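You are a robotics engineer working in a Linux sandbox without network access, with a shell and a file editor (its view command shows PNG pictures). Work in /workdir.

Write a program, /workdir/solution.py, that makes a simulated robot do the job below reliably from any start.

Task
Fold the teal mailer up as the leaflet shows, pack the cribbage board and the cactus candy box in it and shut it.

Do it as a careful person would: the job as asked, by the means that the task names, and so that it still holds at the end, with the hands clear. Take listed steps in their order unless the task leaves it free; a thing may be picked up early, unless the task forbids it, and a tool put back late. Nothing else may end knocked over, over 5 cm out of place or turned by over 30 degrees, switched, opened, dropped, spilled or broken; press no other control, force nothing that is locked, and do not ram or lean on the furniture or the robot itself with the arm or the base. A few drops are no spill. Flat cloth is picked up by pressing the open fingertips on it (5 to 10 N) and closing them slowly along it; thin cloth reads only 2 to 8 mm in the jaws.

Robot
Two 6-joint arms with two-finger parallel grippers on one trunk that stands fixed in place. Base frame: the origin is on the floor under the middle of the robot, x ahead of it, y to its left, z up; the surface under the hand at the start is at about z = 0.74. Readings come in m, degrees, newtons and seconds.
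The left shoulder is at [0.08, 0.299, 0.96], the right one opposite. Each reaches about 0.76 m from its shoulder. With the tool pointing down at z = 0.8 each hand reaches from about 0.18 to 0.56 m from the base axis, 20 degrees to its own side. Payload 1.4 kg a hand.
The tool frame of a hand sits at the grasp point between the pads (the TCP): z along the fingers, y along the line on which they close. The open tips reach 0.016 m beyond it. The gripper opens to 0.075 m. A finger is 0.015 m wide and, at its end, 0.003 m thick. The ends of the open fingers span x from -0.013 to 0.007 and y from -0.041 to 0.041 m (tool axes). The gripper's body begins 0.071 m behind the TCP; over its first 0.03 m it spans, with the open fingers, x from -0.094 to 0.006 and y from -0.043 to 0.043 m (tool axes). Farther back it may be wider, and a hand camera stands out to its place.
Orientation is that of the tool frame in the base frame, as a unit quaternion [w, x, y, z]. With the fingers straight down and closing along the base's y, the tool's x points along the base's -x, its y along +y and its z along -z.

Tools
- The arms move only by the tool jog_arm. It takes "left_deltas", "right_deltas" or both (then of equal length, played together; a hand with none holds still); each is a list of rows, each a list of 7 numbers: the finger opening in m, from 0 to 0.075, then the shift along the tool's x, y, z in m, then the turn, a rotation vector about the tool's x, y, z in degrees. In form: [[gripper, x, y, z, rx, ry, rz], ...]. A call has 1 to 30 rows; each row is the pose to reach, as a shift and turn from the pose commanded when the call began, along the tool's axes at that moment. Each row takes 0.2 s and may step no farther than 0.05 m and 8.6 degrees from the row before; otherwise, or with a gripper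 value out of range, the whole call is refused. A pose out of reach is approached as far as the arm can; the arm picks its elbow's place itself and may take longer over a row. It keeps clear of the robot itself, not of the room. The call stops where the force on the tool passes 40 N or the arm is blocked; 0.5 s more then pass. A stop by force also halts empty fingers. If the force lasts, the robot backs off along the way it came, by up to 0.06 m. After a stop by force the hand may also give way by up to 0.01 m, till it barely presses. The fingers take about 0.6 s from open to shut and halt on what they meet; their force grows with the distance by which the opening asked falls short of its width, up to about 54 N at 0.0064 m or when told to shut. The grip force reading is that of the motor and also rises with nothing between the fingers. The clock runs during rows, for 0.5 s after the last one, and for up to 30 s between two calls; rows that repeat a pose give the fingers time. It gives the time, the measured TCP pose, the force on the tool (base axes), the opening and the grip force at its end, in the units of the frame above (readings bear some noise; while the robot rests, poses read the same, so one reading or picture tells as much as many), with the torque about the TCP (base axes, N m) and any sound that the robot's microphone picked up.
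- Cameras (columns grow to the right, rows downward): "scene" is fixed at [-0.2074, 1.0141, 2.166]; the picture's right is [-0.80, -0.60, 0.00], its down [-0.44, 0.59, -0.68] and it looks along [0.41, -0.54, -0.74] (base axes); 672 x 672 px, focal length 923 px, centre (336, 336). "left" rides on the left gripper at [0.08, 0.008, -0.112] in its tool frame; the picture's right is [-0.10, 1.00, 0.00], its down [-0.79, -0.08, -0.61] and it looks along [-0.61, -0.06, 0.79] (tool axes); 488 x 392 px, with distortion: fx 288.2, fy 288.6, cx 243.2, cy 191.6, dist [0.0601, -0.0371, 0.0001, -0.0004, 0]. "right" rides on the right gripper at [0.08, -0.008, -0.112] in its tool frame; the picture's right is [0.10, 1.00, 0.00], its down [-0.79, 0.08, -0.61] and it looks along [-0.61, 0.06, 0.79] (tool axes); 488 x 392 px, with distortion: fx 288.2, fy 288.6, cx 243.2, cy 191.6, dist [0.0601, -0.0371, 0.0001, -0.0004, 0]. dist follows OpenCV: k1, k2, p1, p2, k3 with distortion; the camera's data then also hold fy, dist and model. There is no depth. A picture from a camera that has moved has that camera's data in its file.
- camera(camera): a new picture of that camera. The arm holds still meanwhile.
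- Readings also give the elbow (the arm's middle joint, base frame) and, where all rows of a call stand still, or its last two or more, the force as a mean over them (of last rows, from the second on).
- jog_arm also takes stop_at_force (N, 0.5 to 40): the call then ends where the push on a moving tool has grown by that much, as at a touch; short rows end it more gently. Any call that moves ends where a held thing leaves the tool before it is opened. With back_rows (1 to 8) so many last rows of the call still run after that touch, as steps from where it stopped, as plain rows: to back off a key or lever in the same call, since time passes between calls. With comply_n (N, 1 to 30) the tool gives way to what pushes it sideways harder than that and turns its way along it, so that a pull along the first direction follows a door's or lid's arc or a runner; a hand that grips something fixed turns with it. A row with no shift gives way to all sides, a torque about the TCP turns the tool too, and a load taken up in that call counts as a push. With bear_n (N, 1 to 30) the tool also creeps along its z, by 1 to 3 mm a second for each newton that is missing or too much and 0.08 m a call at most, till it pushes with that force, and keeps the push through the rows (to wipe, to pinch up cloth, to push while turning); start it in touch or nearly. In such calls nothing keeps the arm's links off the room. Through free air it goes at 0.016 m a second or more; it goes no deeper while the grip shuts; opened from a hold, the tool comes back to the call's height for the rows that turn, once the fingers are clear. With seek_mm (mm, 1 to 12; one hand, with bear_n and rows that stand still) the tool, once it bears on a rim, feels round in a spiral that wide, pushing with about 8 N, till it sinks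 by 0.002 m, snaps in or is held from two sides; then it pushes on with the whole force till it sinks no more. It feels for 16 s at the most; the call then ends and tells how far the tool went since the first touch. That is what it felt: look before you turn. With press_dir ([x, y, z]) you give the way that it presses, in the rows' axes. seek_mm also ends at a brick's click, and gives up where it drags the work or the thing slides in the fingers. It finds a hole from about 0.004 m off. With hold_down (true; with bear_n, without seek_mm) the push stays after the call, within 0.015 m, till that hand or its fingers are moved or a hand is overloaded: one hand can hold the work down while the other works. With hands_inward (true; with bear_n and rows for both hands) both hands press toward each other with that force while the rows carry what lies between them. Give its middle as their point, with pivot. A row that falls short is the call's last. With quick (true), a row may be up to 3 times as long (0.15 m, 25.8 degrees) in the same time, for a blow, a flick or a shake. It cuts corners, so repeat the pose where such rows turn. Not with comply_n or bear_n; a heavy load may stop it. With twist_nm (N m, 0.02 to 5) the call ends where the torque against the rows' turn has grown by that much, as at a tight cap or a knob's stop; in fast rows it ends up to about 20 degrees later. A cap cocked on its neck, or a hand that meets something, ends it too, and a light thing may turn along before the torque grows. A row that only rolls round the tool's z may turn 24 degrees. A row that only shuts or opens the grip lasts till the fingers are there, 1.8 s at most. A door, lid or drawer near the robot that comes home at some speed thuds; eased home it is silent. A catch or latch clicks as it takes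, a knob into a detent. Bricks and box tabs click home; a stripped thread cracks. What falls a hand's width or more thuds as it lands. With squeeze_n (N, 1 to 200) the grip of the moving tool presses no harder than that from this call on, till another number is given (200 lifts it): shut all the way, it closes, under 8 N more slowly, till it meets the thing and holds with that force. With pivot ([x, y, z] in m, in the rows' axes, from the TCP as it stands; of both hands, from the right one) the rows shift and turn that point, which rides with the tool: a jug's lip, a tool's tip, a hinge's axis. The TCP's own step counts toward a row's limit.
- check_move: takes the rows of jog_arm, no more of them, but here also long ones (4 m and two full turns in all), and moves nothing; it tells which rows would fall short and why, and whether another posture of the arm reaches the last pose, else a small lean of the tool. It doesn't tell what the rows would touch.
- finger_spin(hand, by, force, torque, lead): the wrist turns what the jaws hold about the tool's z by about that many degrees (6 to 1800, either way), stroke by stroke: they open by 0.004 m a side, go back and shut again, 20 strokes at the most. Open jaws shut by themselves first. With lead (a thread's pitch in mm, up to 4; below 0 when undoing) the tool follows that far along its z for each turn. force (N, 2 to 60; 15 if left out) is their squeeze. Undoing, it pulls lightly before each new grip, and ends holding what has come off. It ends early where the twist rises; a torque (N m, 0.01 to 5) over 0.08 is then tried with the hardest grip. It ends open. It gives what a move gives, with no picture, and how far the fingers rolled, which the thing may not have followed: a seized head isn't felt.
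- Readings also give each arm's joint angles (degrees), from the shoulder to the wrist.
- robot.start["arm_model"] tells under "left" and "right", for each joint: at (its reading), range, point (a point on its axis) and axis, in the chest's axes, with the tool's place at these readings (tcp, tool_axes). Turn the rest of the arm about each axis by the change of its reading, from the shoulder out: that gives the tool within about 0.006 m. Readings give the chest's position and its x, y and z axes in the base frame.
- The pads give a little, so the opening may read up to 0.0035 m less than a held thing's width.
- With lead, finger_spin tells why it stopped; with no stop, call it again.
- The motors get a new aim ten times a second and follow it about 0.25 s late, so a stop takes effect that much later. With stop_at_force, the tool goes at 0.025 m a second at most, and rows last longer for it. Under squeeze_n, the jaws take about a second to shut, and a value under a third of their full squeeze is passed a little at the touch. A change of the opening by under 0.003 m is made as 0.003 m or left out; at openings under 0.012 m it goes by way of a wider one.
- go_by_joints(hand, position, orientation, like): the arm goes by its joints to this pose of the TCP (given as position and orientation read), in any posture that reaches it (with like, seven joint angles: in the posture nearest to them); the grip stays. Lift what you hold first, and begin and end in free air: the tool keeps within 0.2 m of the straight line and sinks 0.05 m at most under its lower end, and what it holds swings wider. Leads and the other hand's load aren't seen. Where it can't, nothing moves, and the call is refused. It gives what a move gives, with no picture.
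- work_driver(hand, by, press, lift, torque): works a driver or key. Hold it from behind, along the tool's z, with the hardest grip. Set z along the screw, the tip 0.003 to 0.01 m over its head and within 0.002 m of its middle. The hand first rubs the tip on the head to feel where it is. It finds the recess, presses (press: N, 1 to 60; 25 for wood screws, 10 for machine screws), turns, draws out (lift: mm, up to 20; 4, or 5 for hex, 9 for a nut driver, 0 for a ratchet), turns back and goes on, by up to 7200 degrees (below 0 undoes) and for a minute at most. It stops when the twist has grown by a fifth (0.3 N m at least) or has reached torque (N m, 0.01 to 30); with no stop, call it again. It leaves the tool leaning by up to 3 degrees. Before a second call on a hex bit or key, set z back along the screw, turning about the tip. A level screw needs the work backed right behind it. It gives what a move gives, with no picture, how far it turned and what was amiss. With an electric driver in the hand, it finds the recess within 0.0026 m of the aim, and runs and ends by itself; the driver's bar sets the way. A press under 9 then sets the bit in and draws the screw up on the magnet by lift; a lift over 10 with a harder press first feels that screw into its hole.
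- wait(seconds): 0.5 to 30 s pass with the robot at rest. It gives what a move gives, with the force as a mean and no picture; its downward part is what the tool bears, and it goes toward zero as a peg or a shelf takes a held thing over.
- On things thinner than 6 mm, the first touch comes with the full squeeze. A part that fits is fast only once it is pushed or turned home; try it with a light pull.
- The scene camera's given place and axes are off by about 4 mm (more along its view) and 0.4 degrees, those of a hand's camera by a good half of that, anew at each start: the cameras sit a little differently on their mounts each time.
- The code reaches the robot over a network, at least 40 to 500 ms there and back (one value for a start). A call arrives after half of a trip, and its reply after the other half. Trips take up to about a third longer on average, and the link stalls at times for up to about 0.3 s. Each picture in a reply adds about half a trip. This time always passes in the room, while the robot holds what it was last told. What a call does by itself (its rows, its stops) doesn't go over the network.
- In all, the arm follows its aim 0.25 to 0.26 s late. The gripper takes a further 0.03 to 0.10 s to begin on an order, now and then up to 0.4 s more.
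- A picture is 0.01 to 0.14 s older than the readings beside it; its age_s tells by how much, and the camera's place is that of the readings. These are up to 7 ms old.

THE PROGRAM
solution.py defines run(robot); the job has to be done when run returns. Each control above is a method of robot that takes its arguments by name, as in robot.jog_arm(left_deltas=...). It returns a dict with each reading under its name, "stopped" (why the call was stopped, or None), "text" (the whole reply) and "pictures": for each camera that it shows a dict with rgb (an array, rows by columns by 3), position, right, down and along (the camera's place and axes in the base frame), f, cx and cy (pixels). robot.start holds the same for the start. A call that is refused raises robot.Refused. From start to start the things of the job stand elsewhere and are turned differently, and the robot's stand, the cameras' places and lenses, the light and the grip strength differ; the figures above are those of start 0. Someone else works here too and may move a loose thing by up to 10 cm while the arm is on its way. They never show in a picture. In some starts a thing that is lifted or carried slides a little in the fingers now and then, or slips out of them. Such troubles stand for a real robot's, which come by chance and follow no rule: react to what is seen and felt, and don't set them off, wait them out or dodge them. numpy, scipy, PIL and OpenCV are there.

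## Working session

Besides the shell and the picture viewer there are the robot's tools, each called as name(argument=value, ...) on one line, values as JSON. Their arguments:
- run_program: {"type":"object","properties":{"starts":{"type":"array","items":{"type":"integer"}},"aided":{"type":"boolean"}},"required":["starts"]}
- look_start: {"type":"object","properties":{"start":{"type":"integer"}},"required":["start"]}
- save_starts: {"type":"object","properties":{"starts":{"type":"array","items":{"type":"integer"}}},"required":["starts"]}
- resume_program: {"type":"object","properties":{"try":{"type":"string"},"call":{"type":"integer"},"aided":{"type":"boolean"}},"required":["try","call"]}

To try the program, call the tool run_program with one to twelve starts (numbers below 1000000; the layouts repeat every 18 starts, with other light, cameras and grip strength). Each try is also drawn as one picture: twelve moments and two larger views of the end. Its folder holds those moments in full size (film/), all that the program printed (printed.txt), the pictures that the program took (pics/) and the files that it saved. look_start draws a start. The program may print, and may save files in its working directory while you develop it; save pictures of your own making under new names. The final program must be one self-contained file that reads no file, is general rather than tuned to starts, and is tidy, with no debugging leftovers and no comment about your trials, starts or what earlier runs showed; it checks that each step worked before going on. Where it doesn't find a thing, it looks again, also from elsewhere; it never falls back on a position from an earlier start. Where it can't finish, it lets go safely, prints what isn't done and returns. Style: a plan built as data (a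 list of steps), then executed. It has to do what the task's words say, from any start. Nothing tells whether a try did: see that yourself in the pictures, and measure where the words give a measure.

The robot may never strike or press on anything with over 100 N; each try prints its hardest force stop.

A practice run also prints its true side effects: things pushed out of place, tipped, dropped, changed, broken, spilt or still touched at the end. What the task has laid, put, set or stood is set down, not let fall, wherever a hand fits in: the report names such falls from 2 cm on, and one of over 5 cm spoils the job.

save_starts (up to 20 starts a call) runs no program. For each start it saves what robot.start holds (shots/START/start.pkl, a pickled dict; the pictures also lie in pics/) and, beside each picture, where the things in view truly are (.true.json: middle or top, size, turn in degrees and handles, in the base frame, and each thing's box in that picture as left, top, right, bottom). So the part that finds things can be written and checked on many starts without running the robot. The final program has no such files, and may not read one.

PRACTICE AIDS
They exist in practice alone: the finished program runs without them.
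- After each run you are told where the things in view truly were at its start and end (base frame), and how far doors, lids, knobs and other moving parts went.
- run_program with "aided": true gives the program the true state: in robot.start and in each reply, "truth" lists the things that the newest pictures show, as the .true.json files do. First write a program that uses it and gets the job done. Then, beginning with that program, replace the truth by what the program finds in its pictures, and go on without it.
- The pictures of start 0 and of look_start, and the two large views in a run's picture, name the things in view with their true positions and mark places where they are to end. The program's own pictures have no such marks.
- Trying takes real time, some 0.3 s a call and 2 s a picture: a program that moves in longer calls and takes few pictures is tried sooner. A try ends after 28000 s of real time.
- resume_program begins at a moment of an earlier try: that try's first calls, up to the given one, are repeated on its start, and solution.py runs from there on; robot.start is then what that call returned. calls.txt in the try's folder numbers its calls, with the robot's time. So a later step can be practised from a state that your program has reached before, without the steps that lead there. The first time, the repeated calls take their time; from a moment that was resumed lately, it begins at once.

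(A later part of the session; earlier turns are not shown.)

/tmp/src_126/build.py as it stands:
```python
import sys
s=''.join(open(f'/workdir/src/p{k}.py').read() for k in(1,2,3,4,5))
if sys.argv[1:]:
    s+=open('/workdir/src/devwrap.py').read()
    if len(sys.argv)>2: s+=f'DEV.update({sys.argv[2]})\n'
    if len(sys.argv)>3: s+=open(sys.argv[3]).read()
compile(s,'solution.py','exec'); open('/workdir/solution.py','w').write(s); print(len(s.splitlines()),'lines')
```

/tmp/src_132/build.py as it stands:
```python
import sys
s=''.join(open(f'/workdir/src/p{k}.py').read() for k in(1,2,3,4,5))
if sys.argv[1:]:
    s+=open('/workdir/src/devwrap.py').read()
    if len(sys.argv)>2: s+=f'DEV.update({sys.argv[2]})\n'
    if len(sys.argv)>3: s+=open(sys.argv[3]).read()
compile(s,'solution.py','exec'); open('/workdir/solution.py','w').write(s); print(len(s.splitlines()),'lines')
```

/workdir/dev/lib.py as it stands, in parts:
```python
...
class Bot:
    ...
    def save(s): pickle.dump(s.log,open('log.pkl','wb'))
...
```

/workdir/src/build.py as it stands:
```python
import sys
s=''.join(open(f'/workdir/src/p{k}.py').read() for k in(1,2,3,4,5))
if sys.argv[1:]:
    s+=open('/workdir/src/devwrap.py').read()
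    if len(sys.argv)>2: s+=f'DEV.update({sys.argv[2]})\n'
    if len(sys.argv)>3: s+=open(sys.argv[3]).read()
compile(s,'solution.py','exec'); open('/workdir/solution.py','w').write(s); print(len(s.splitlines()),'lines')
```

```bash
cd /workdir; sed -n 308,668p src/p4.py
```

```text
        way = 1 if self.crease == 'back' else -1
        hinge = frame(turn(X, way * (angle - 90)), (0, way * HALF_WIDTH, CARD / 2))
        return hinge @ put((self.x, 0, self.height), aim(self.camera, self.lean))


def wall_grip(side, x, height, lean):
    return Grip('front', side * x, height, side * lean, 90 - 90 * side)


def ear_grip(side):
    return Grip('back', side * 109, 37, side * 30, 90 + 90 * side)


def take_hold(hand, grip):
    """The fingertips come down along the wall as it stands; the hand may be steeper, and then lifts it a little."""
    job = hand.job

    def angle():
        return np.clip(job.angles[grip.crease] + 6 * (grip.crease == 'back'), 58, 90)

    def astride_wall(back):
        return frame(grip.at(angle())[:3, :3], apply(grip.at(job.angles[grip.crease]), -back * Z))

    hand.contact = np.zeros(3)
    hand.travel(astride_wall(65), 30)
    hand.look(needed=True)
    hand.go(astride_wall(50))
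    hand.go([astride_wall(10), grip.at(angle())], speed=20)
    hand.go(grip.at(angle()))
    hand.go(gap=0, hold=3)
    hand.grip, hand.bend = grip, angle()
    hand.contact = apply(inv(grip.at(90)), (np.clip(grip.x, -40, 40), grip.at(90)[1, 3], 0))
    if not 1 < hand.opening < 4.5:
        raise Trouble(f'the {hand.name} hand has missed the {grip.crease} wall')


def bent(hand, angle):
    """The pose in which a hand has the wall that it holds at that angle."""
    return hand.grip.at(angle) @ inv(hand.grip.at(hand.bend)) @ hand.goal()


def carry(hand, place):
    """Slides the mailer to a place by the wall in the hand, which ends upright."""
    job, way = hand.job, sliding_way(hand.job, place)
    hand.go(force=-1.5 * Z, hold=0)
    hand.go([lying(*stop, job.box[2, 3]) @ bent(hand, angle)
             for stop, angle in zip(way, np.linspace(hand.bend, 90, len(way)))][1:], base=ROOM, speed=15, rate=5)
    hand.bend = 90
    job.estimate.move_box(6, 3, place)
    if hand.grip.crease not in job.estimate.fixed:
        job.estimate.expect(hand.grip.crease, 90, 4)
    hand.look()


def let_go(hand):
    job, crease = hand.job, hand.grip.crease
    if hand.force.any():
        hand.go(force=NO_FORCE, hold=0)
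    hand.go(gap=30, hold=2)
    hand.grip = None
    hand.go(drawn_back(hand.goal(), 70))
    job.estimate.move_box(3, 1.5)
    if crease not in job.estimate.fixed:
        job.estimate.expect(crease, 80, 8)


def grip_stages(hand, grip):
    return [[(hand, grip.at(90), -5 * Z)], [(hand, drawn_back(grip.at(80), 65), NO_FORCE)]]


def fetch(job):
    """Takes the front wall in the way that is easiest where the mailer now stands."""
    options = [(hand, wall_grip(hand.side, x, 42, lean))
               for hand in job.hands.values() for x in (40, -30) for lean in (35, 18, 0)]
    hand, grip = min(options, key=lambda option: job.strain(job.box, grip_stages(*option)))
    rest(hand.other)
    take_hold(hand, grip)


def release(job, stages, usual=(350, 20, -90)):
    """Leaves the mailer standing free at a place that suits those stages."""
    if not (job.left.grip or job.right.grip) and job.angles['lid'] < 30 and job.strain(job.box, stages) > .8:
        fetch(job)
    for hand in job.hands.values():
        if hand.grip:
            carry(hand, job.best_place(usual, [[(hand, hand.goal(), NO_FORCE)], *stages], [(0, -HALF_WIDTH)]))
            let_go(hand)
            hand.look()
            rest(hand)


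def station(holder, grip, usual, keys, supports=()):
    """Has one hand hold the mailer down at a place that suits the other hand's key poses and forces."""
    job, held = holder.job, (holder, grip.at(90), -5 * Z)
    if holder.grip != grip:
        release(job, grip_stages(holder, grip), usual)
        take_hold(holder, grip)
    stages = [[held, (holder.other, *key)] for key in keys]
    carry(holder, job.best_place(usual, stages, [(0, -HALF_WIDTH), *supports]))
    holder.go(force=-5 * Z, hold=0)


def tilted(pose, degrees):
    """A pose that rides with the mailer when that is tipped about the left or right edge of its base."""
    edge, tip = np.sign(degrees) * HALF_LENGTH * X, turn(Y, degrees)
    return frame(tip, edge - tip @ edge) @ pose


def pushing(angles, name, x, y, orientation, force):
    """The pose and the force with which the shut fingertips push on a spot of a panel's outer face."""
    normal = panel_frame(angles, name)[:3, 2]
    return touch(on_panel(angles, name, x, y), orientation, normal), force * normal


def lifting(angles, name, edge, inward, reach, orientation, force):
    """The same for fingers that lie under a panel's edge, their tips `reach` beyond it."""
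    axes, along = panel_frame(angles, name)[:3, :3], orientation[:, 2]
    point = on_panel(angles, name, *edge) + reach * (along if along @ axes[:, 2] < 0 else axes @ inward)
    return touch(point, orientation, axes[:, 2]), force * axes[:, 2]


def follow(hand, keys, gap=None, **options):
    """Moves a hand through key poses, each with its force."""
    hand.go([pose for pose, _ in keys], gap, [force for _, force in keys], **options)


def outcomes(crease, expected, doubt, others):
    return [{crease: (expected, doubt)}, *({crease: (angle, 10)} for angle in others)]


# -------------------------------------------------------------------------------------------------- front and back wall

PINCH_X = -25


def heel(gap):
    """The outer face of the finger that stands on the base."""
    return (gap / 2 + 3) * Y


def on_heel(y, roll, gap, height=CARD, lean=0):
    return put((PINCH_X, y, height), aim(180, lean, roll), heel(gap))


def pinch_place(job):
    stages = [[(job.left, on_heel(-40, roll, 60), -19 * Z)] for roll in (-22, 0, 40)]
    return job.best_place((378, 60, -66), stages, [(PINCH_X, -RIM - 8)])


def is_in_place(job):
    angle = job.angles['front']
    return angle > 45 or (apart(job.box, lying(*pinch_place(job))) < ((18, 6) if angle < 5 else (45, 12))).all()


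def roll_up(hand, y, rolls, gaps, lean):
    """Rolls the hand about the finger on the base while the jaws close, so that the other finger lifts the wall."""
    hand.contact = heel(gaps[0])
    for part in np.linspace(0, 1, 7)[1:].reshape(3, 2):
        widths = np.interp(part, (0, 1), gaps)
        hand.go([on_heel(y - 4 * t, np.interp(t, (0, 1), rolls), width + 2, lean=lean * t)
                 for t, width in zip(part, widths)], widths, torque=-400 * X, rate=2.5)
    y = hand.point(heel(gaps[1] + 2))[1]
    hand.go(on_heel(y, rolls[1] - 22, gaps[1] + 2), force=-8 * Z, torque=NO_FORCE, hold=0)
    hand.go(on_heel(y + 2, rolls[1] - 22, 75), 75, hold=2)
    hand.go(on_heel(y + 4, 0, 75, CARD + 8), force=NO_FORCE)


def stand_on_base(hand, behind, force):
    y = behind + 3 - HALF_WIDTH
    hand.contact = heel(75)
    hand.go(on_heel(y, -1, 75, CARD + 4), 75)
    hand.go(on_heel(y, -1, 75), force=-force * Z, speed=5, hold=0)
    return y


def over_front_wall(job):
    """Brings the left hand over the front wall, unless it is there."""
    hand, above = job.left, on_heel(-37, -1, 75, 30)
    if (apart(hand.goal(), above) > (35, 10)).any():
        if job.right.point()[0] < 200:
            rest(job.right)
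        hand.travel(shift(30 * Z) @ above, 75)
        hand.look(needed=True)
        hand.go(above)
        hand.look(needed=True)
    return hand


def pinch_flat_wall(hand):
    """One finger pushes against the flat wall's edge, while the other stands on the base."""
    def at_edge(y, z):
        return put((PINCH_X, y - RIM, z), aim(180, 0, -4), hand.contact)

    hand.contact = -37.5 * Y
    hand.go(at_edge(-6, 5), 75)
    hand.look()
    hand.go(at_edge(-6, -1), force=-2 * Z, speed=5, hold=0)
    hand.go(at_edge(9, -1), force=(0, 2, -2), speed=5)
    y, hand.contact = hand.point(heel(75))[1], 28 * Y
    hand.go(on_heel(y, -2.3, 75), force=-19 * Z, hold=0)
    hand.go(force=(0, 5, -19), hold=0)
    hand.go(on_heel(y, -2.3, 75), 69, hold=2)
    roll_up(hand, y - 2, (-2.3, 28), (69, 61), 0)
    hand.job.estimate.move_box(0, 0, place_of(hand.job.box @ shift(6 * Y)))


def pinch_front_wall(job):
    """Lifts the front wall by its edge. Each stroke leaves it higher; after one that slips, the next is firmer."""
    hand = over_front_wall(job)
    angle, push = job.angles['front'], 6 if job.firmly else 3
    if angle < (11 if job.firmly else 5):
        pinch_flat_wall(hand)
    else:
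        y, gap = stand_on_base(hand, 8 + push, 18), WALL * np.cos(rad(angle)) + 6
        hand.go(force=(0, push, -18), hold=0)
        hand.go(on_heel(y - 1, -1, gap + 2), gap, hold=3)
        roll_up(hand, y - 2, (0, 40), (gap, gap - 11), -8)
    job.estimate.move_box(4, 2)
    job.inspect((hand, job.right), {'front': (angle + 11, 9)})
    job.firmly = job.angles['front'] < angle + 2.5 and not job.firmly


def raise_front_wall(job):
    """Shuts the jaws on the slanting front wall, which turns it upright."""
    hand = over_front_wall(job)
    y, gap = stand_on_base(hand, 7, 15), WALL * np.cos(rad(job.angles['front'])) + 7
    hand.go(on_heel(y, -1, gap), gap, hold=2)
    for part in np.linspace(0, 1, 7)[1:].reshape(3, 2):
        hand.go([on_heel(4.5 - HALF_WIDTH, 2 + 8 * t, gap * (1 - t) + 3) for t in part], gap * (1 - part),
                speed=3, hold=2)
    crease, hand.contact = np.array([PINCH_X, -HALF_WIDTH, CARD / 2]), np.zeros(3)
    hand.go(put(crease, aim(180, 0, 21), 3 * Z), force=-10 * Z, torque=-400 * X, rate=2.5)
    hand.go(put(crease, aim(180), 3 * Z), force=-5 * Z, torque=NO_FORCE, rate=2.5)
    hand.go(gap=30, hold=3)
    hand.go(put(crease + 80 * Z, aim(180)), force=NO_FORCE)
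    job.estimate.move_box(8, 3, place_of(job.box @ shift(5 * Y)))
    job.inspect((hand, job.right), *outcomes('front', 58, 8, [35]))


def overbend(hand, grip, usual, top, stages, supports=(), **options):
    """Bends a wall far beyond upright and waits, so that it springs back no farther than nearly upright."""
    job = hand.job
    release(job, grip_stages(hand, grip))
    take_hold(hand, grip)
    stages = [*stages, *([(hand, grip.at(angle), NO_FORCE)] for angle in (90, top))]
    carry(hand, job.best_place(usual, stages, [(0, -HALF_WIDTH), *supports]))
    poses = [bent(hand, angle) for angle in (85, *np.linspace(90, top, 5)[1:])]
    hand.go(poses[1:], rate=4, **options)
    job.wait(12)
    hand.go(poses[-2::-1], force=NO_FORCE, torque=NO_FORCE, rate=4)
    let_go(hand)
    job.estimate.move_box(5, 3)
    job.inspect((hand, hand.other), *outcomes(grip.crease, top - 62, 6, [60]))


def back_wall_keys():
    """The left fingertip's way from under the tuck flap, down the lid, to the back wall's outer face."""
    keys = []
    for k, (back, lid, y, force) in enumerate([(25, 12, 0, .5), (42, 18, 0, .5), (58, 16, 195, 1), (70, 10, 150, 1),
                                               (80, 5, 103, 2.5), (102, 0, 103, 2.5)], 1):
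        angles, t = {'back': back, 'lid': lid}, min(1, k / 4)
        orientation = aim(290 - 28 * t, 6 * t - 57, 34 * t - 18)
        pose, push = (pushing(angles, 'lid' if y > RIM else 'back', -60, y, orientation, force) if y else
                      lifting(angles, 'flap', (-72.6, 224), X, 26, orientation, force))
        keys.append((shift(3 * Z) @ pose, push))
    return keys


def beside_flap(x, z, y=228):
    return touch((x, y, z), aim(290, -57, -18), -Z)


def back_wall_stages(job):
    keys = [(beside_flap(-110, 4), NO_FORCE), (beside_flap(-48, 4), NO_FORCE), *back_wall_keys()[1::2]]
    return [[(job.right, wall_grip(1, 30, 5, 0).at(90), -22 * Z), (job.left, *key)] for key in keys]


def set_front_wall(job):
    overbend(job.left, wall_grip(-1, 30, 19.5, 14), (375, 60, -68), 147, back_wall_stages(job), [(30, -HALF_WIDTH)],
             force=-2 * Z, torque=-150 * X)


def raise_back_wall(job):
    """One hand tips the blank, then presses its base down, while the other gets under the lid and sweeps it up."""
    left, right, keys, grip = job.left, job.right, back_wall_keys(), wall_grip(1, 30, 22, 0)
    release(job, grip_stages(right, grip))
    left.contact = np.zeros(3)
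    left.travel(beside_flap(-190, 70, 215), 0)
    take_hold(right, grip)
    carry(right, job.best_place((375, 60, -68), back_wall_stages(job), [(30, -HALF_WIDTH)]))
    left.look()
    held = right.goal()
    if job.angles['back'] < 15:
        job.send(right.plan(tilted(held, 11), rate=3), left.plan(beside_flap(-110, 30)))
        left.go([beside_flap(-95, 4), beside_flap(-48, 4)], speed=15)
        right.go(tilted(held, 1), rate=3)
        job.estimate.move_box(4, 2, place_of(job.box @ lying(5, 0, -1, 0)))
    else:
        left.go([beside_flap(-110, 4), beside_flap(-48, 4)], speed=15)
    right.contact, right.grip = -heel(44), None
    right.go(put((30, -26, 14), aim(0, 0, -3), right.contact), 44, hold=3)
    right.go(put((30, -26, CARD), aim(0, 0, -3), right.contact), speed=6, hold=0, learn=False)
    right.go(force=-22 * Z, hold=0)
    follow(left, keys, speed=15)
    job.wait(4)
    away = [frame(keys[-1][0][:3, :3], point) for point in ((-62, 76, 52), (-150, 135, 80))]
    left.go(away, force=NO_FORCE, speed=20)
    right.go([put(right.point() + step, aim(0, 0, -3)) for step in ((0, -4, 10), (0, -10, 85))], force=NO_FORCE)
    job.estimate.move_box(6, 3)
    job.estimate.expect('front', 85, 6)
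    job.estimate.expect('lid', 0, 2)
    job.inspect((right, left, None), *outcomes('back', 52, 8, [0, 25]))
    rest(right)


def set_back_wall(job):
    overbend(job.left, ear_grip(-1), (380, 20, -90), 143, [])


# ------------------------------------------------------------------------------------------------------- ears and wings

def between(angle, angles, values):
    return [np.interp(angle, angles, column) for column in np.transpose(values)]


def fold_in(hand, name, key, grip, usual, top, seconds):
    """Pushes an ear or a wing far beyond its place and waits there. `key` gives pose and force for each angle."""
    job, hand.contact = hand.job, np.zeros(3)
    start = min(job.angles[name], 60) - 20
    station(hand.other, grip, usual, [(drawn_back(key(start)[0], 60), NO_FORCE), *map(key, (start, 62, 110, top))])
    hand.travel(drawn_back(key(start)[0], 70), 0)
    hand.look(needed=True)
    hand.go([drawn_back(key(start)[0], 45), key(start)[0]], speed=20)
    job.estimate.expect(name, 60, 40)
    for part in np.array_split(np.linspace(start + 20, top, 10), 3):
        follow(hand, [key(angle) for angle in part], speed=10)
    job.wait(seconds)
    hand.go([key(angle)[0] for angle in (125, 100, 75)] + [drawn_back(key(70)[0], 70)], force=NO_FORCE, speed=15)
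    job.inspect((hand, hand.other, None), *outcomes(name, 88, 7, [60, 30, 0]))
    rest(hand)


def holding(side):
    """The grip on the front wall with which the other hand keeps the mailer while that side is worked on."""
    return wall_grip(-1, 55, 32, 33) if side > 0 else wall_grip(1, 40, 40, 35)


def fold_ear(job, side, wall):
    hand, way = job.hands[side], 1 if wall == 'back' else -1
    name = f'{hand.name} {wall} ear'
    aims = {'front': ((340, -10, -28), (320, -26, -10), (312, -36, -2)),
            'back': ((250, -54, 3), (280, -52, -7), (339, -26, -24))}[wall]
    usual = {'right back ear': (350, -40, -98), 'right front ear': (360, -30, -78),
             'left back ear': (380, 50, -92), 'left front ear': (380, 50, -100)}[name]

    def key(angle):
        force = np.interp(angle, (0, 25, 50, 85), (0, 3, 3, 1.5))
        return pushing({**job.angles, name: angle}, name, side * 122, way * (HALF_WIDTH + 22),
                       hand.aim(*between(angle, (-10, 65, 148), aims)), force)

    fold_in(hand, name, key, holding(side), usual, 148, 6)
```

```bash
cd /workdir; cat src/p3.py | sed -n 120,603p
```

```text
        def tops(xs, ys):
            points = np.stack([*np.meshgrid(xs, ys, indexing='ij'), np.full((len(xs), len(ys)), TABLE)], -1)
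            for view, camera in zip(views, cameras):
                rgb, sight = view.from_above(camera, points)
                yield rgb, sight & ~is_teal(rgb), sight & is_table(rgb, view.tint)

        xs = np.arange(130, 370, 5)
        self.front = table_edge(tops(xs, np.arange(-440, 440, 5)), xs, 0, self.front)
        xs, ys = np.arange(self.front + 20, self.front + 260, 5), np.arange(380, 600, 5)
        self.left = table_edge(tops(xs, ys), ys, 1, self.left)
        self.right = table_edge(tops(xs, -ys), -ys, 1, self.right)
        xs, ys = np.arange(380, 780, 5), np.arange(-600, 200, 5)
        self.stand = stand_corner(list(tops(xs, ys)), xs, ys, self.stand)

    def table_in(self, view, camera):
        """The part of a picture that shows the table top, up to the height of what lies on it."""
        x, y = self.stand
        top = self.STAND_LENGTH * np.array([np.sin(self.LEAN), 0, np.cos(self.LEAN)])
        foot = block((x, x + top[0]), (y, y - 430), [TABLE])
        table = block((self.front, 790), (self.right, self.left), (TABLE, TABLE + 20))
        return view.paint(inv(camera), [table]) > view.paint(inv(camera), [np.r_[foot, foot[:2] + top]])

    def stand_distance(self, points):
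        x, z = points[..., 0] - self.stand[0], points[..., 2] - TABLE
        sin, cos = np.sin(self.LEAN), np.cos(self.LEAN)
        gaps = np.stack([z * sin - x * cos, x * sin + z * cos - self.STAND_LENGTH, points[..., 1] - self.stand[1]])
        return norm(np.maximum(gaps, 0), axis=0) + np.minimum(gaps.max(0), 0)

    def clearance(self, true, read, spare=0):
        """The least distance of an arm's balls from the robot's body, and from the stand with some room to spare."""
        points, radii = np.r_[true, read][:, :3], np.r_[true, read][:, 3]
        shelf = norm(points - np.clip(points, SHELF.min(0), SHELF.max(0)), axis=1) - self.berth
        shoulders = norm(abs(points) - np.clip(points, (80, 300, 910), (80, 300, 970)), axis=1) - 45
        stand = self.stand_distance(true[:, :3]) - true[:, 3] - spare
        return min((np.minimum(shelf, shoulders) - radii).min(), stand.min())


def card_clearance(balls, box, angles):
    """The least distance of balls from the mailer and the table."""
    least = balls[:, 2] - TABLE
    for name, panel in PANELS.items():
        local = apply(inv(box @ panel_frame(angles, name)), balls[:, :3])
        least = np.minimum(least, np.hypot(np.maximum(outside(panel, local), 0), local[:, 2] - CARD / 2))
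    return (least - balls[:, 3]).min()


def ball_clearance(one, other):
    """The least distance between two arms, as they are or as they are read."""
    return min((cdist(a[:, :3], b[:, :3]) - a[:, 3:] - b[:, 3]).min() for a, b in zip(one, other))


# ------------------------------------------------------------------------------------------------------------ the hands

class Hand:
    """One arm. Its joints are soft, so forces are made by sending it beyond the pose at which it is to stand."""
    STIFFNESS = 1000 * np.array([80, 80, 80, 10, 10, 10])
    FRICTION = rad([.22, .65, .55, .4, .4, .37])
    UPPER_ARM = 8

    def __init__(self, job, name, side):
        self.job, self.name, self.side = job, name, side
        self.arm = Arm(job.reading, name)
        self.sent, self.sent_gap = self.read_pose(), self.opening
        self.sag, self.snag, self.heading = np.zeros((3, 6))
        self.grip = self.load = None
        self.bend = 90
        self.mount_errors = []
        self.pictured_at = self.joints()
        self.relax()

    def relax(self):
        """Forgets what was planned and takes the measured pose as the one at which to stand."""
        self.target, self.gap = self.joints(), self.sent_gap
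        self.force, self.torque, self.contact = np.zeros((3, 3))

    @property
    def other(self):
        return self.job.hands[-self.side]

    @property
    def opening(self):
        return 1000 * self.job.reading[self.name + '_finger_gap']

    def read_pose(self):
        w, x, y, z = self.job.reading[self.name + '_orientation']
        position = 1000 * np.array(self.job.reading[self.name + '_position'])
        return frame(Rotation.from_quat([x, y, z, w]).as_matrix(), position) @ TIP

    def joints(self):
        return self.arm.solve(self.read_pose(), rad(self.job.reading[self.name + '_joint angles'])[Arm.JOINTS])[0]

    def at(self, q=None):
        """The true pose in the room, now or at other joint angles."""
        return self.job.estimate.fingertips(self, self.joints() if q is None else q)

    def goal(self, base=None):
        """The pose at which the hand is to stand, in the mailer's frame."""
        return inv(self.job.box if base is None else base) @ self.at(self.target)

    def point(self, spot=(0, 0, 0)):
        """Where a spot of the hand is, in the mailer's frame."""
        return apply(inv(self.job.box) @ self.at(), spot)

    def aim(self, camera, lean_x, lean_y):
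        """An orientation given for the left hand, mirrored for the right one."""
        return aim(camera, lean_x, lean_y) if self.side < 0 else aim(180 - camera, -lean_x, lean_y)

    def solve(self, goal, q=None):
        q = self.arm.solve(goal)[0] if q is None else q
        for _ in range(2):
            q, miss = self.arm.solve(self.arm.forward(q) @ inv(self.at(q)) @ goal, q)
        return q, miss

    def loaded(self, q, force, torque=(0, 0, 0)):
        return q + np.r_[force, torque] @ self.arm.jacobian(q, self.contact)[1] / self.STIFFNESS

    def joint_margin(self, q):
        return np.degrees(min(*q - self.arm.low, *self.arm.high - q, (q[2] - rad(24)) / 2))

    def balls(self, q, gap):
        """The hand and the arm below the elbow: where they truly are, and where the robot takes them to be."""
        cloud, links = hand_cloud(self.side, 15 * round(gap / 15)), self.arm.links(q)[self.UPPER_ARM:]
        return [np.r_[np.insert(apply(pose, cloud), 3, 2, 1), links] for pose in (self.at(q), self.arm.forward(q))]

    def plan(self, path=None, gap=None, force=None, torque=None, base=None, speed=30, rate=6, rows=None, hold=1,
             learn=True):
        """Rows of pose and gap that follow `path`, `speed` mm and `rate` degrees a row, or so many `rows` a pose.

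        Poses, forces and torques are given in `base`, by default the mailer's frame. Gaps and forces may be lists
        like the path. With `learn`, a move without force also measures how the joints lag.
        """
        base = self.job.box if base is None else base
        gaps = np.ravel(self.gap if gap is None else gap)
        gaps = np.r_[self.gap if np.ndim(gap) else gaps[0], gaps]
        if path is None and force is None:
            self.gap = gaps[-1]
            return self, [(self.sent, self.gap)] * (1 + hold), False
        start = self.at(self.target)
        poses = [start, *([start] if path is None else base @ np.reshape(path, (-1, 4, 4)))]
        forces = [self.force, *([self.force] if force is None else np.reshape(force, (-1, 3)) @ base[:3, :3].T)]
        torques = [self.torque, self.torque if torque is None else base[:3, :3] @ torque]
        keys = [[values[min(k, len(values) - 1)] for values in (poses, gaps, forces, torques)]
                for k in range(max(len(poses), len(forces)))]
        result, q, heading, snag = [], self.target, self.heading, self.snag
        for a, b in zip(keys, keys[1:]):
            count = rows or int(max(*apart(a[0], b[0]) / (speed, rate), norm(b[2] - a[2]) / 2.5) - 1e-3) + 1
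            for t in np.arange(1, count + 1) / count:
                width, push, twist_ = ((1 - t) * u + t * v for u, v in zip(a[1:], b[1:]))
                last, (q, miss) = q, self.solve(blend(a[0], b[0], t), q)
                if miss > 15:
                    raise Trouble(f'the {self.name} hand cannot reach')
                heading = np.clip(heading + (q - last) / rad(.15), -1, 1)
                snag = snag * np.exp(-abs(q - last) / rad(12))
                wanted = self.loaded(q, push, twist_) + self.sag + snag + self.FRICTION * heading
                result.append((self.arm.forward(np.clip(wanted, self.arm.low + .005, self.arm.high - .005)), width))
        self.target, self.heading, self.snag = q, heading, snag
        _, self.gap, self.force, self.torque = keys[-1]
        return self, result + result[-1:] * hold, learn and not self.force.any() and not self.grip

    def learn(self):
        """Splits the joints' miss into a lasting part, the sag, and a part that holds only nearby, the snag."""
        miss = np.clip(self.target - self.joints(), -rad(1.5), rad(1.5))
        self.sag, self.snag = np.clip((self.sag + .15 * miss, self.snag + .55 * miss), -rad(2), rad(2))

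    def go(self, *args, **options):
        self.job.send(self.plan(*args, **options))

    def route(self, goal, gap, base=None):
        """Poses in the room on a way by the joints to `goal` that keeps clear of everything."""
        job, goal = self.job, (self.job.box if base is None else base) @ goal
        end, miss = self.solve(goal)
        if miss > 20:
            raise Trouble(f'the {self.name} hand cannot reach')
        others, box, angles = self.other.balls(self.other.target, self.other.gap), job.box, job.angles

        def clearance(q):
            balls = self.balls(q, max(gap, self.gap))
            return np.array([card_clearance(balls[0], box, angles), job.room.clearance(*balls),
                             ball_clearance(balls, others)])

        def sampled(stops, step):
            return [a + (b - a) * t for a, b in zip(stops, stops[1:])
                    for t in np.linspace(0, 1, 2 + int(abs(b - a).max() / rad(step)))[1:]]

        def cost(stops):
            way = sampled(stops, 5)
            wanted = np.min([[room + 1.2 * np.degrees(abs(q - near).max()) for q in way] for near, room in ends], 0)
            return len(way), (np.maximum(np.minimum(wanted, 30) - [clearance(q) for q in way], 0) ** 2).sum() / 10

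        ends = [(q, clearance(q) - 3) for q in (self.target, end)]
        best = [self.target, end]
        length, danger = cost(best)
        hub = self.solve(shift((90, 0, -145) if self.load else 0) @ rest_pose(self))[0]
        backed = [self.solve(drawn_back(self.at(q), 50), q)[0] for q in best]
        for trial in range(30):
            if danger < 1 or danger < 8 and trial > 6:
                break
            share = job.random.uniform(.2, 1.1)
            via = (1 - share) * (self.target + (end - self.target) * job.random.random()) + share * hub
            via = np.clip(via + job.random.normal(0, rad(trial / 2), 6), self.arm.low + .1, self.arm.high - .1)
            stops = [self.target, *backed[:trial % 2], via, *backed[1:1 + trial // 2 % 2], end]
            if sum(result := cost(stops)) < length + danger:
                best, (length, danger) = stops, result
        return [self.at(q) for q in sampled(best, 12)]

    def travel(self, goal, gap=None, base=None):
        gap = self.gap if gap is None else gap
        self.go(self.route(goal, gap, base), gap, base=ROOM, speed=42, rate=8)

    def look(self, needed=False):
        return self.job.look(self, needed)

    def calibrate_mount(self, view):
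        """Sets the camera's place on the hand by where the open fingertips show in its picture."""
        if self.opening > 74.5 and len(self.mount_errors) < 5:
            guesses = view.pixels(apply(inv(view.mount), [(6.3, y, -3.4) for y in (-38.75, 38.75)]))
            pixels = [fingertip_pixel(view.rgb, guess) for guess in guesses]
            if all(pixel is not None for pixel in pixels):
                rays = view.rays(pixels) @ view.mount[:3, :3].T
                rays /= rays[:, 2:]
                middle = view.mount[:3, 3] + rays.mean(0) * 77.5 / norm(rays[0] - rays[1])
                self.mount_errors.append((6.3, .7, -3.4) - middle)
        if self.mount_errors:
            view.mount[:3, 3] += np.median(self.mount_errors, 0)


def shortfall(margins):
    return (np.maximum(1 - np.array(margins), 0) ** 2).sum()


def rest_pose(hand):
    return put((290, -310 * hand.side, TABLE + 190), aim(180))


def viewpoint(target, orientation, distance):
    """The hand's pose from which its camera sees `target` above the fingertips."""
    return put(target, orientation, np.array([80, 0, -128]) + distance * turn(Y, -20) @ Z)


# -------------------------------------------------------------------------------------------------------------- the job

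def merit(fit):
    _, found, due = fit
    return 2 * found - due


class Job:
    """The robot, what is known of the scene, and the ways to move and to look that all steps share."""

    def __init__(self, robot):
        self.robot, self.reading, self.sounds = robot, robot.start, ''
        self.random = np.random.default_rng(0)
        self.estimate = Estimate()
        self.hands = {side: Hand(self, name, side) for name, side in (('left', -1), ('right', 1))}
        self.left, self.right = self.hands.values()
        self.items = {item.name: item for item in (Item('cribbage board', (115, 42, 17), pale_wood),
                                                   Item('candy box', (95, 55, 19), pink))}
        self.room = Room()
        self.done, self.firmly = set(), False

    @property
    def box(self):
        return self.estimate.box

    @property
    def angles(self):
        return self.estimate.angles

    @property
    def is_folded(self):
        return {'left top', 'right top'} <= set(self.estimate.fixed)

    def call(self, tool, **arguments):
        try:
            reply = getattr(self.robot, tool)(**arguments)
        except self.robot.Refused as refusal:
            raise Trouble(f'refused: {refusal}') from refusal
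        self.reading = {**self.reading, **reply}
        self.sounds += reply.get('heard', '')
        return reply

    def wait(self, seconds):
        self.call('wait', seconds=seconds)

    def give_up(self, why):
        for hand in self.hands.values():
            hand.relax()
        raise Trouble(why)

    def play(self, rows):
        """One call of the robot for rows of {hand: (pose, gap)}, if it can follow them all."""
        deltas = {}
        for hand in rows[0]:
            steps = [TIP @ inv(hand.sent) @ row[hand][0] @ inv(TIP) for row in rows]
            deltas[hand.name + '_deltas'] = [
                np.r_[np.clip(row[hand][1], 0, 75) / 1000, step[:3, 3] / 1000, np.degrees(rotvec(step))].tolist()
                for row, step in zip(rows, steps)]
        if objection := re.search(r'row \d+: ([^;]*); short by', self.call('check_move', **deltas)['text']):
            self.room.berth = min(self.room.berth + 5, 15)
            self.give_up(objection.group(1))
        reply = self.call('jog_arm', **deltas)
        for hand in rows[0]:
            hand.sent, hand.sent_gap = rows[-1][hand]
        return reply

    def send(self, *plans):
        """Plays the rows that the hands have planned, together."""
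        count = max(len(rows) for _, rows, _ in plans)
        ways = {hand: rows + rows[-1:] * (count - len(rows)) for hand, rows, _ in plans}
        pending = [{hand: rows[k] for hand, rows in ways.items()} for k in range(count)]
        while pending:
            last = {hand: hand.sent for hand in pending[0]}
            for k, row in enumerate(pending):
                size = max((apart(last[h] @ inv(TIP), row[h][0] @ inv(TIP)) / (47, 8.3)).max() for h in row)
                if size > 1:
                    row = {h: (blend(last[h], row[h][0], 1 / np.ceil(size)), row[h][1]) for h in row}
                    pending.insert(k, row)
                last = {hand: row[hand][0] for hand in row}
            batch = list(takewhile(lambda row: all(apart(h.sent, row[h][0])[1] < 165 for h in row), pending[:30]))
            reply = self.play(batch)
            if not reply['stopped']:
                pending = pending[len(batch):]
                continue
            still = {hand: (hand.sent, hand.gap) for hand in self.hands.values()}
            for hand in self.hands.values():
                hand.sent = hand.read_pose()
            if 'held thing' not in reply['text'] or any(hand.load for hand in ways):
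                self.give_up(f'a move was stopped: {reply["stopped"]}')
            row = int(re.search(r'stopped in row (\d+)', reply['text']).group(1))
            pending = [{**still, **rest} for rest in pending[min(row, len(pending) - 1):]]
        for hand, _, learn in plans:
            if learn:
                hand.learn()

    def view(self, hand=None, reply=None):
        """A picture of a hand's camera or, without a hand, of the scene camera."""
        name = hand.name if hand else 'scene'
        view = View((reply or self.call('camera', camera=name))['pictures'][name])
        if hand:
            view.hand, view.joints, view.mount = hand, hand.joints(), inv(hand.read_pose()) @ view.mount
            hand.calibrate_mount(view)
            view.hide(view.mount, hand_shape(hand.side, hand.opening)[:-2], 4)
        camera = self.estimate.camera(view)
        view.hide(camera, [SHELF], 5)
        ball = np.r_[np.eye(3), -np.eye(3), block(*[(-.6, .6)] * 3)]
        for each in self.hands.values():
            view.hide(camera, [b[:3] + b[3] * ball for b in each.arm.links(each.joints())], 5)
            if each is not hand:
                view.hide(inv(each.at()) @ camera, hand_shape(each.side, each.opening), 5)
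            if each.load:
                item, grasp = each.load
                view.hide(grasp @ inv(each.at()) @ camera, item.shape, 8)
        view.table = self.room.table_in(view, camera)
        view.inside = view.paint(inv(camera) @ self.box, [HOLLOW] * self.is_folded) > 0
        middle = view.paint(inv(camera), [block((290, 600), (-450, 450), [TABLE])]) > view.hidden
        hues = hue(view.rgb[middle & is_brown(view.rgb)])
        view.tint = np.median(hues) if len(hues) else .5
        return view

    def fit(self, views, estimate):
        """An estimate after those of the pictures that bear it out, and the outline points found and due in all.

        An arm's first picture has to show much of the mailer, since a small part would fit in many ways.
        """
        total, joints = np.zeros(2), {hand: hand.pictured_at for hand in self.hands.values()}
        for view in views:
            estimate, side = estimate.copy(), view.hand and view.hand.side
            if side:
                estimate.move_arm(side, norm(view.joints - joints[view.hand]))
                joints[view.hand] = view.joints
            best, found, due = first = estimate.fitted(view, self.random)
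            if due > 20 and found < .75 * due:
                best, found, due = max(first, *(estimate.fitted(view, self.random) for _ in range(2)), key=merit)
            if found >= max(15 if side in estimate.calibrated else 60, .5 * due):
                estimate = best
                estimate.calibrated.add(side)
            total += found, due
        return estimate, *total

    def take_in(self, *views):
        """Updates the estimate if the pictures bear it out, and tells whether they do."""
        estimate, found, due = plain = self.fit(views, self.estimate)
        if found < .8 * due:
            estimate, found, due = max(plain, self.fit(views, self.estimate.shaken()), key=merit)
        if found < max(15, .5 * due):
            return False
        self.estimate = estimate
        for view in views:
            if view.hand:
                view.hand.pictured_at = view.joints
        return True

    def find_mailer(self, views, anywhere=False):
        """Searches the pictures for the mailer, near its last place or anywhere; tells whether it was found."""
        cameras, masks = [self.estimate.camera(view) for view in views], [is_teal(view.rgb) for view in views]
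        matcher, before = Matcher(views, cameras, masks, mailer_shape(self.angles)), self.estimate
        near = place_of(self.box) + self.random.normal(0, (50, 50, 15), (150, 3))
        seeds = matcher.seeds(self.random, 500) if anywhere else near
        if len(seeds):
            self.estimate = before.shaken()
            self.estimate.move_box(20, 5, matcher.best(self.random, seeds, (35, 35, 10), 120 if anywhere else 40))
            if self.take_in(*views):
                return True
        self.estimate = before
        return False

    def find_item(self, item, views, floor=TABLE):
        """Searches the pictures for an item; tells whether it was found."""
        pairs = zip(views, map(self.estimate.camera, views))
        sights = [(view, camera, mask) for view, camera in pairs if (mask := item.mask(view, camera)).any()]
        if not sights:
            return False
        matcher = Matcher(*zip(*sights), item.top, item.shape, floor)
        place = matcher.best(self.random, matcher.seeds(self.random, 250), (15, 15, 12), 50)
        score, seen = matcher.cover(place)
        if seen < 80 or score < .25 * seen:
            return False
        if item.place is not None:
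            place[2] = item.place[2] + wrap(2 * (place[2] - item.place[2])) / 2
        item.place, item.floor = place, floor
        item.packed = self.is_folded and (abs(apply(inv(self.box), item.pose[:3, 3])[:2]) < (45, 35)).all()
        return True

    def look(self, hand, needed=False):
        """Corrects the estimate from a hand's camera. If the mailer has been moved, the step begins again."""
        view = self.view(hand)
        if self.take_in(view):
            return True
        before = self.box
        if self.find_mailer([view, self.view(hand.other), self.view()]):
            if (apart(before, self.box) > (25, 12)).any():
                raise Trouble('the mailer is not where it was')
            return True
        if needed:
            raise Trouble('the mailer is not to be seen')
        return False

    def likeliest(self, views, outcomes):
        """The estimate for that outcome, a dict of crease: (angle, doubt), which the pictures bear out best.

        The first outcome is the expected one.
        """
        results = []
        for outcome in outcomes:
            estimate = self.estimate.shaken()
            for crease, belief in outcome.items():
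                estimate.expect(crease, *belief)
            results.append((merit(self.fit(views, estimate)) + 8 * (not results), estimate))
        return max(results, key=lambda result: result[0])[1]

    def inspect(self, hands, *outcomes):
        """Finds out from new pictures which outcome a move has had."""
        views = [self.view(hand) for hand in hands]
        self.estimate = self.likeliest(views, outcomes)
        if not (self.take_in(*views) or self.find_mailer(views) or self.find_mailer(views, anywhere=True)):
            raise Trouble('the mailer does not look as it should')

    def strain(self, base, stages, solved=None, spare=0):
        """How badly poses suit the arms and the room. A stage is a list of (hand, pose, force) that occur together."""
        solved, margins = {} if solved is None else solved, []
        for k, stage in enumerate(stages):
            bodies = []
            for hand, pose, force in stage:
                q, miss = hand.solve(base @ pose, solved.get((k, hand)))
                solved[k, hand] = q if miss < 1 else None
                bodies.append(hand.balls(q, 15))
                joints = min(hand.joint_margin(q), hand.joint_margin(hand.loaded(q, base[:3, :3] @ force)))
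                margins += [(joints - miss) / 7, self.room.clearance(*bodies[-1], spare) / 18]
            if len(bodies) == 2:
                margins.append((ball_clearance(*bodies) - self.room.berth) / 12)
        return shortfall(margins)

    def best_place(self, usual, stages, supports=()):
        """The mailer's x, y and yaw, near the usual ones, that suit those stages and have `supports` on the table."""
        scale, solved, edges = np.array([50, 50, 15]), {}, mailer_edges(self.angles)

        def cost(step):
            box = lying(*usual + scale * step)
            margins = [(apply(box, (*point, 0))[0] - self.room.front) / 15 for point in supports]
            margins.append((self.room.stand_distance(apply(box, edges)).min() - 15) / 25)
            return self.strain(box, stages, solved, 20) + shortfall(margins) + .15 * step @ step

        options = dict(initial_simplex=np.r_[[0 * X], .5 * np.eye(3)], xatol=.08, fatol=.02, maxfev=70)
        return usual + scale * minimize(cost, np.zeros(3), method='Nelder-Mead', options=options).x
```

```bash
cd /workdir; python3 src/build.py dev "halt=8, stop='fold the left back ear in'"; cat sm lg; ls runs/141_start208/pics | wc -l
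```

```text
2549 lines
#!/usr/bin/env python3
import sys,glob,re
for d in sorted(glob.glob(f'/workdir/runs/{sys.argv[1]}*'),key=lambda d:(d.split('_')[0],int(d.split('start')[1]))):
    L=open(d+'/log.txt').read().splitlines(); out=[]; n=0; last=None; bad=0
    for l in L:
        m=re.match(r'\s+(\d+) ',l)
        if m: n=int(m.group(1))
        if l.startswith('=='):
            name=l[3:].split(' |')[0]; c=re.search(r'call (\d+)',l).group(1)
            sh=''.join(w[0] if w not in('left','right') else w[0].upper() for w in name.replace("lid's",'').split() if w not in('the','in','over','home'))
            out.append(f'{sh}{c}' if sh!=last else f'+{c}'); last=sh
        elif 'TROUBLE' in l: out.append(f'[!{n} {l.split("TROUBLE ")[1][:70]}]')
        elif l.startswith('#   ') and not any(l[4:40] in o for o in out[-1:]): out.append(f'[r!{n} {l[4:70]}]')
        elif 'LEAFLET' in l: out.append('{'+l.strip()+'}')
        elif 'BAD' in l: out.append(f'b{n}')
        elif "'heard'" in l: out.append('<'+re.search(r"'heard': '([^']*)'",l).group(1)+f'{n}>')
        elif 'Traceback' in l: out.append('CRASH '+L[-3][:150])
    t=[l for l in L if l.startswith('==')][-1]
    print(d.split('/')[-1],re.search(r't=\d+ real=\d+ cpu=\d+',t).group(0),' '.join(out))
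#!/bin/bash
# lg RUN [from-call [to-call]] : compact log
f=$(ls -d /workdir/runs/$1* | tail -1)/log.txt
awk -v a=${2:-0} -v b=${3:-99999} '{ if ($1 ~ /^[0-9]+$/) n=$1; if (n>=a && n<=b) print }' $f | grep -v '^# [a-z]' | sed -E "s/ (lfe|lbe|rfe|rbe|lo|ro)=(89|90|91)( |$)/ /g; s/ (lfe|lbe|rfe|rbe|lo|ro)=(89|90|91)( |$)/ /g; s/ (lt|rt)=8[3-6](\(8[0-9]\))? (li|ri)=9[3-5](\(9[0-9]\))?//g; s/:[0-9]+ \|/ |/; s/-0([] ])/0\1/g; s/^  //" | cut -c1-${W:-190}
294
```

run_program(starts=[208,217], aided=true)

```text
start 208: the program ran to its end; ended at 646 s after 551 calls; force stops 0; side effects: prize box left back ear is still touched; picture: runs/142_start208/film.png
truly, at the start (base frame, m): teal mailer middle [0.47, 0.033, 0.741], turned 47.0 degrees; cribbage board middle [0.316, 0.357, 0.748], turned -155.0 degrees; teal mailer inside top [0.467, 0.036, 0.743], turned 47.0 degrees; cactus candy box middle [0.323, -0.207, 0.749], turned 82.0 degrees; teal mailer left inner wall middle [0.342, -0.105, 0.741], turned to -0.0 degrees (shut 90.0, open 0.0); teal mailer left wall top middle [0.365, -0.08, 0.741], turned to -0.0 degrees (shut 90.0, open 0.0); teal mailer left outer wall middle [0.388, -0.055, 0.741], turned to -0.0 degrees (shut 90.0, open 0.0); teal mailer left back ear middle [0.337, 0.01, 0.741], turned to 0.0 degrees (shut 90.0, open 0.0); teal mailer left front ear middle [0.457, -0.101, 0.741], turned to -0.0 degrees (shut 90.0, open 0.0); teal mailer left lid wing middle [0.281, 0.071, 0.741], turned to 0.0 degrees (shut 90.0, open 0.0); teal mailer front wall middle [0.53, -0.023, 0.741], turned to 0.0 degrees (shut 90.0, open 0.0); teal mailer back wall middle [0.408, 0.09, 0.741], turned to -0.0 degrees (shut 90.0, open 0.0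); mailer leaflet middle [0.579, -0.329, 0.873], turned -84.0 degrees; teal mailer lid middle [0.349, 0.145, 0.741], turned to -0.0 degrees (shut 90.0, open 0.0); teal mailer tuck flap middle [0.291, 0.198, 0.741], turned to -0.0 degrees (shut 90.0, open 0.0); teal mailer right back ear middle [0.482, 0.168, 0.741], turned to 0.0 degrees (shut 90.0, open 0.0)
truly, at the end (base frame, m): teal mailer middle [0.399, 0.065, 0.742], turned -109.0 degrees; cribbage board middle [0.337, 0.408, 0.748], turned 179.0 degrees; cactus candy box middle [0.304, -0.409, 0.749], turned -1.0 degrees; teal mailer left back ear middle [0.479, 0.151, 0.771], turned to 6.9 degrees (shut 90.0, open 0.0); teal mailer left lid wing middle [0.478, 0.144, 0.854], turned to 1.1 degrees (shut 90.0, open 0.0); teal mailer left outer wall middle [0.438, 0.179, 0.742], turned to 0.6 degrees (shut 90.0, open 0.0); teal mailer left wall top middle [0.449, 0.212, 0.742], turned to 1.2 degrees (shut 90.0, open 0.0); teal mailer left inner wall middle [0.46, 0.244, 0.744], turned to 1.2 degrees (shut 90.0, open 0.0); teal mailer left front ear middle [0.384, 0.184, 0.772], turned to -0.9 degrees (shut 90.0, open 0.0); teal mailer back wall middle [0.447, 0.049, 0.773], turned to 91.2 degrees (shut 90.0, open 0.0); teal mailer lid middle [0.446, 0.049, 0.854], turned to -0.5 degrees (shut 90.0, open 0.0); teal mailer front wall middle [0.35, 0.082, 0.773], turned to 88.5 degrees (shut 90.0, open 0.0); teal mailer right wall top middle [0.371, -0.015, 0.804], turned to 91.7 degrees (shut 90.0, open 0.0); teal mailer right outer wall middle [0.37, -0.018, 0.773], turned to 89.6 degrees (shut 90.0, open 0.0); teal mailer right lid wing middle [0.413, -0.045, 0.854], turned to 0.8 degrees (shut 90.0, open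 0.0); mailer leaflet middle [0.579, -0.329, 0.873], turned -84.0 degrees
truly, parts that move: teal mailer left inner wall turns from 90 (shut) to 0 (open) degrees: -0 at the start, -0 to 1.4 on the way, 1.2 at the end; teal mailer left wall top turns from 90 (shut) to 0 (open) degrees: -0 at the start, -0.1 to 3.7 on the way, 1.2 at the end; teal mailer left outer wall turns from 90 (shut) to 0 (open) degrees: -0 at the start, -0.1 to 2.8 on the way, 0.6 at the end; teal mailer left back ear turns from 90 (shut) to 0 (open) degrees: 0 at the start, -6.1 to 7.5 on the way, 6.9 at the end; teal mailer left front ear turns from 90 (shut) to 0 (open) degrees: -0 at the start, -7.2 to 0.1 on the way, -0.9 at the end; teal mailer left lid wing turns from 90 (shut) to 0 (open) degrees: 0 at the start, 0 to 1.4 on the way, 1.1 at the end; teal mailer front wall turns from 90 (shut) to 0 (open) degrees: 0 at the start, 0 to 140 on the way, 88.5 at the end; teal mailer back wall turns from 90 (shut) to 0 (open) degrees: -0 at the start, -0 to 138.8 on the way, 91.2 at the end
stopped
box[395 66 -108] err[-4 1 1] fr=87 ba=89 li=3(-0) lbe=4 lw=2 rfe=90 rbe=90(93) ro=89 rt=88(92) ri=91(88)

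start 217: the program ran to its end; ended at 736 s after 605 calls; force stops 0; side effects: prize box left back ear is still touched; picture: runs/142_start217/film.png
truly, at the start (base frame, m): teal mailer middle [0.398, -0.004, 0.741], turned -119.0 degrees; cribbage board middle [0.611, 0.167, 0.748], turned 176.0 degrees; teal mailer inside top [0.401, -0.006, 0.743], turned -119.0 degrees; cactus candy box middle [0.41, -0.442, 0.749], turned 29.0 degrees; teal mailer right inner wall middle [0.306, -0.17, 0.741], turned to -0.0 degrees (shut 90.0, open 0.0); teal mailer right wall top middle [0.323, -0.14, 0.741], turned to -0.0 degrees (shut 90.0, open 0.0); teal mailer right outer wall middle [0.34, -0.109, 0.741], turned to -0.0 degrees (shut 90.0, open 0.0); teal mailer right back ear middle [0.417, -0.138, 0.741], turned to 0.0 degrees (shut 90.0, open 0.0); teal mailer right front ear middle [0.274, -0.059, 0.741], turned to -0.0 degrees (shut 90.0, open 0.0); teal mailer right lid wing middle [0.493, -0.172, 0.741], turned to 0.0 degrees (shut 90.0, open 0.0); teal mailer back wall middle [0.471, -0.045, 0.741], turned to -0.0 degrees (shut 90.0, open 0.0); teal mailer lid middle [0.542, -0.084, 0.741], turned to -0.0 degrees (shut 90.0, open 0.0); teal mailer front wall middle [0.325, 0.036, 0.741], turned to 0.0 degrees (shut 90.0, open 0.0); teal mailer tuck flap middle [0.61, -0.122, 0.741], turned to -0.0 degrees (shut 90.0, open 0.0); teal mailer left front ear middle [0.379, 0.129, 0.741], turned to -0.0 degrees (shut 90.0, open 0.0); teal mailer left back ear middle [0.521, 0.05, 0.741], turned to 0.0 degrees (shut 90.0, open 0.0)
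truly, at the end (base frame, m): teal mailer middle [0.365, 0.054, 0.742], turned -95.0 degrees; teal mailer inside top [0.369, 0.054, 0.743], turned -95.0 degrees; cactus candy box middle [0.41, -0.442, 0.749], turned 29.0 degrees; teal mailer left back ear middle [0.423, 0.157, 0.771], turned to 7.2 degrees (shut 90.0, open 0.0); teal mailer left lid wing middle [0.423, 0.149, 0.854], turned to 1.0 degrees (shut 90.0, open 0.0); teal mailer left outer wall middle [0.376, 0.174, 0.742], turned to 0.7 degrees (shut 90.0, open 0.0); teal mailer left wall top middle [0.38, 0.208, 0.742], turned to 1.1 degrees (shut 90.0, open 0.0); teal mailer left inner wall middle [0.383, 0.242, 0.744], turned to 0.7 degrees (shut 90.0, open 0.0); teal mailer left front ear middle [0.323, 0.166, 0.772], turned to -0.9 degrees (shut 90.0, open 0.0); teal mailer back wall middle [0.416, 0.049, 0.773], turned to 91.2 degrees (shut 90.0, open 0.0); teal mailer lid middle [0.414, 0.05, 0.855], turned to -0.1 degrees (shut 90.0, open 0.0); teal mailer front wall middle [0.313, 0.059, 0.773], turned to 88.6 degrees (shut 90.0, open 0.0); teal mailer right wall top middle [0.357, -0.031, 0.805], turned to 92.4 degrees (shut 90.0, open 0.0); teal mailer right outer wall middle [0.357, -0.034, 0.773], turned to 89.6 degrees (shut 90.0, open 0.0); teal mailer right lid wing middle [0.405, -0.05, 0.854], turned to 0.8 degrees (shut 90.0, open 0.0); mailer leaflet middle [0.694, -0.424, 0.873], turned -83.0 degrees
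truly, parts that move: teal mailer right inner wall turns from 90 (shut) to 0 (open) degrees: -0 at the start, -0.1 to 110.3 on the way, 87 at the end; teal mailer right wall top turns from 90 (shut) to 0 (open) degrees: -0 at the start, -0.1 to 94 on the way, 92.4 at the end; teal mailer right outer wall turns from 90 (shut) to 0 (open) degrees: -0 at the start, -0 to 90.7 on the way, 89.6 at the end; teal mailer right back ear turns from 90 (shut) to 0 (open) degrees: 0 at the start, -5.4 to 145.7 on the way, 89.5 at the end; teal mailer right front ear turns from 90 (shut) to 0 (open) degrees: -0 at the start, -8.8 to 156.8 on the way, 89.4 at the end; teal mailer right lid wing turns from 90 (shut) to 0 (open) degrees: 0 at the start, 0 to 1.1 on the way, 0.8 at the end; teal mailer back wall turns from 90 (shut) to 0 (open) degrees: -0 at the start, -0.1 to 138.4 on the way, 91.2 at the end; teal mailer lid turns from 90 (shut) to 0 (open) degrees: -0 at the start, -0.1 to 3.2 on the way, -0.1 at the end
stopped
box[364 60 -95] err[-1 6 -0] fr=88 ba=89 li=3(-0) lbe=4(7) lw=-3(1) rfe=90 rbe=90 ro=89 rt=88(92) ri=91(87)
```

```bash
cd /workdir; ./sm 142; ls runs/141_start208; ls runs/141_start208/pics | grep png | tail -100 | tr '\n' ' '; echo; head -5 runs/141_start208/calls.txt | cut -c1-250; wc -l runs/141_start208/calls.txt
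```

```text
142_start208 t=646 real=595 cpu=84 fmai0 pcba17 +39 sbip61 b86 +86 b107 +107 lfw126 +161 +188 +210 +234 rfw256 mfwsu278 rbw305 mbwsu348 fRbe375 fRfe414 rRsw440 b503 <click517> pRt528 fLbe551
142_start217 t=736 real=639 cpu=72 fmai0 pcba17 sbip39 +62 lfw81 +116 sbip143 lfw164 +199 +226 +248 +270 rfw292 mfwsu314 rbw341 mbwsu384 fRbe411 fRfe450 rRsw476 b511 <click571> pRt582 fLbe605
calls.txt
film
film.png
pics
printed.txt
solution.py
311_left.png 312_right.png 313_scene.png 316_left.png 319_left.png 341_left.png 342_right.png 346_left.png 359_left.png 370_left.png 371_right.png 377_right.png 390_right.png 391_left.png 412_right.png 413_left.png 414_scene.png 421_left.png 435_left.png 446_left.png 447_right.png 452_left.png 466_left.png 471_right.png 484_right.png 485_left.png 486_scene.png 493_left.png 498_right.png 511_right.png 512_left.png 513_scene.png 520_left.png 525_right.png 538_right.png 539_left.png 540_scene.png 547_left.png 554_left.png 559_left.png 573_left.png 578_right.png 589_right.png 590_right.png 595_right.png 607_right.png 608_left.png 609_scene.png 630_right.png 631_left.png 632_scene.png 639_left.png 646_right.png 649_right.png 660_right.png 676_right.png 677_left.png 678_scene.png 685_left.png 692_right.png 695_right.png 706_right.png 722_right.png 723_left.png 724_scene.png 731_left.png 738_right.png 741_right.png 752_right.png 770_right.png 771_left.png 772_scene.png 777_right.png 778_left.png 779_scene.png 788_right.png 789_left.png 790_scene.png 797_left.png 804_right.png 807_right.png 818_right.png 836_right.png 837_left.png 838_scene.png 843_right.png 844_left.png 845_scene.png 854_right.png 855_left.png 856_scene.png 863_left.png 870_right.png 873_right.png 884_right.png 885_left.png 886_scene.png 901_right.png 902_left.png 903_scene.png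 
1 0.1 s camera
2 0.3 s camera
3 0.6 s camera
4 3.3 s check_move
5 6.5 s jog_arm
868 runs/141_start208/calls.txt
```

```bash
cd /workdir; cat > /tmp/mont.py <<'E'
import sys
from PIL import Image, ImageDraw
run=sys.argv[1]; names=sys.argv[2:]
W,H=488,392
cols=4
rows=(len(names)+cols-1)//cols
m=Image.new('RGB',(W*cols,H*rows))
for k,n in enumerate(names):
    im=Image.open(f'/workdir/runs/{run}/pics/{n}.png').convert('RGB')
    if 'scene' in n: im=im.crop((200,220,500,461)).resize((W,H),Image.LANCZOS)
    ImageDraw.Draw(im).text((4,4),n,fill=(255,255,0))
    m.paste(im,(W*(k%cols),H*(k//cols)))
m.save('/workdir/pics/m.png')
E
python3 /tmp/mont.py 141_start208 511_right 512_left 538_right 539_left 554_left 573_left 578_right 589_right 590_right 595_right 607_right 608_left
```

```text
(no output)
```

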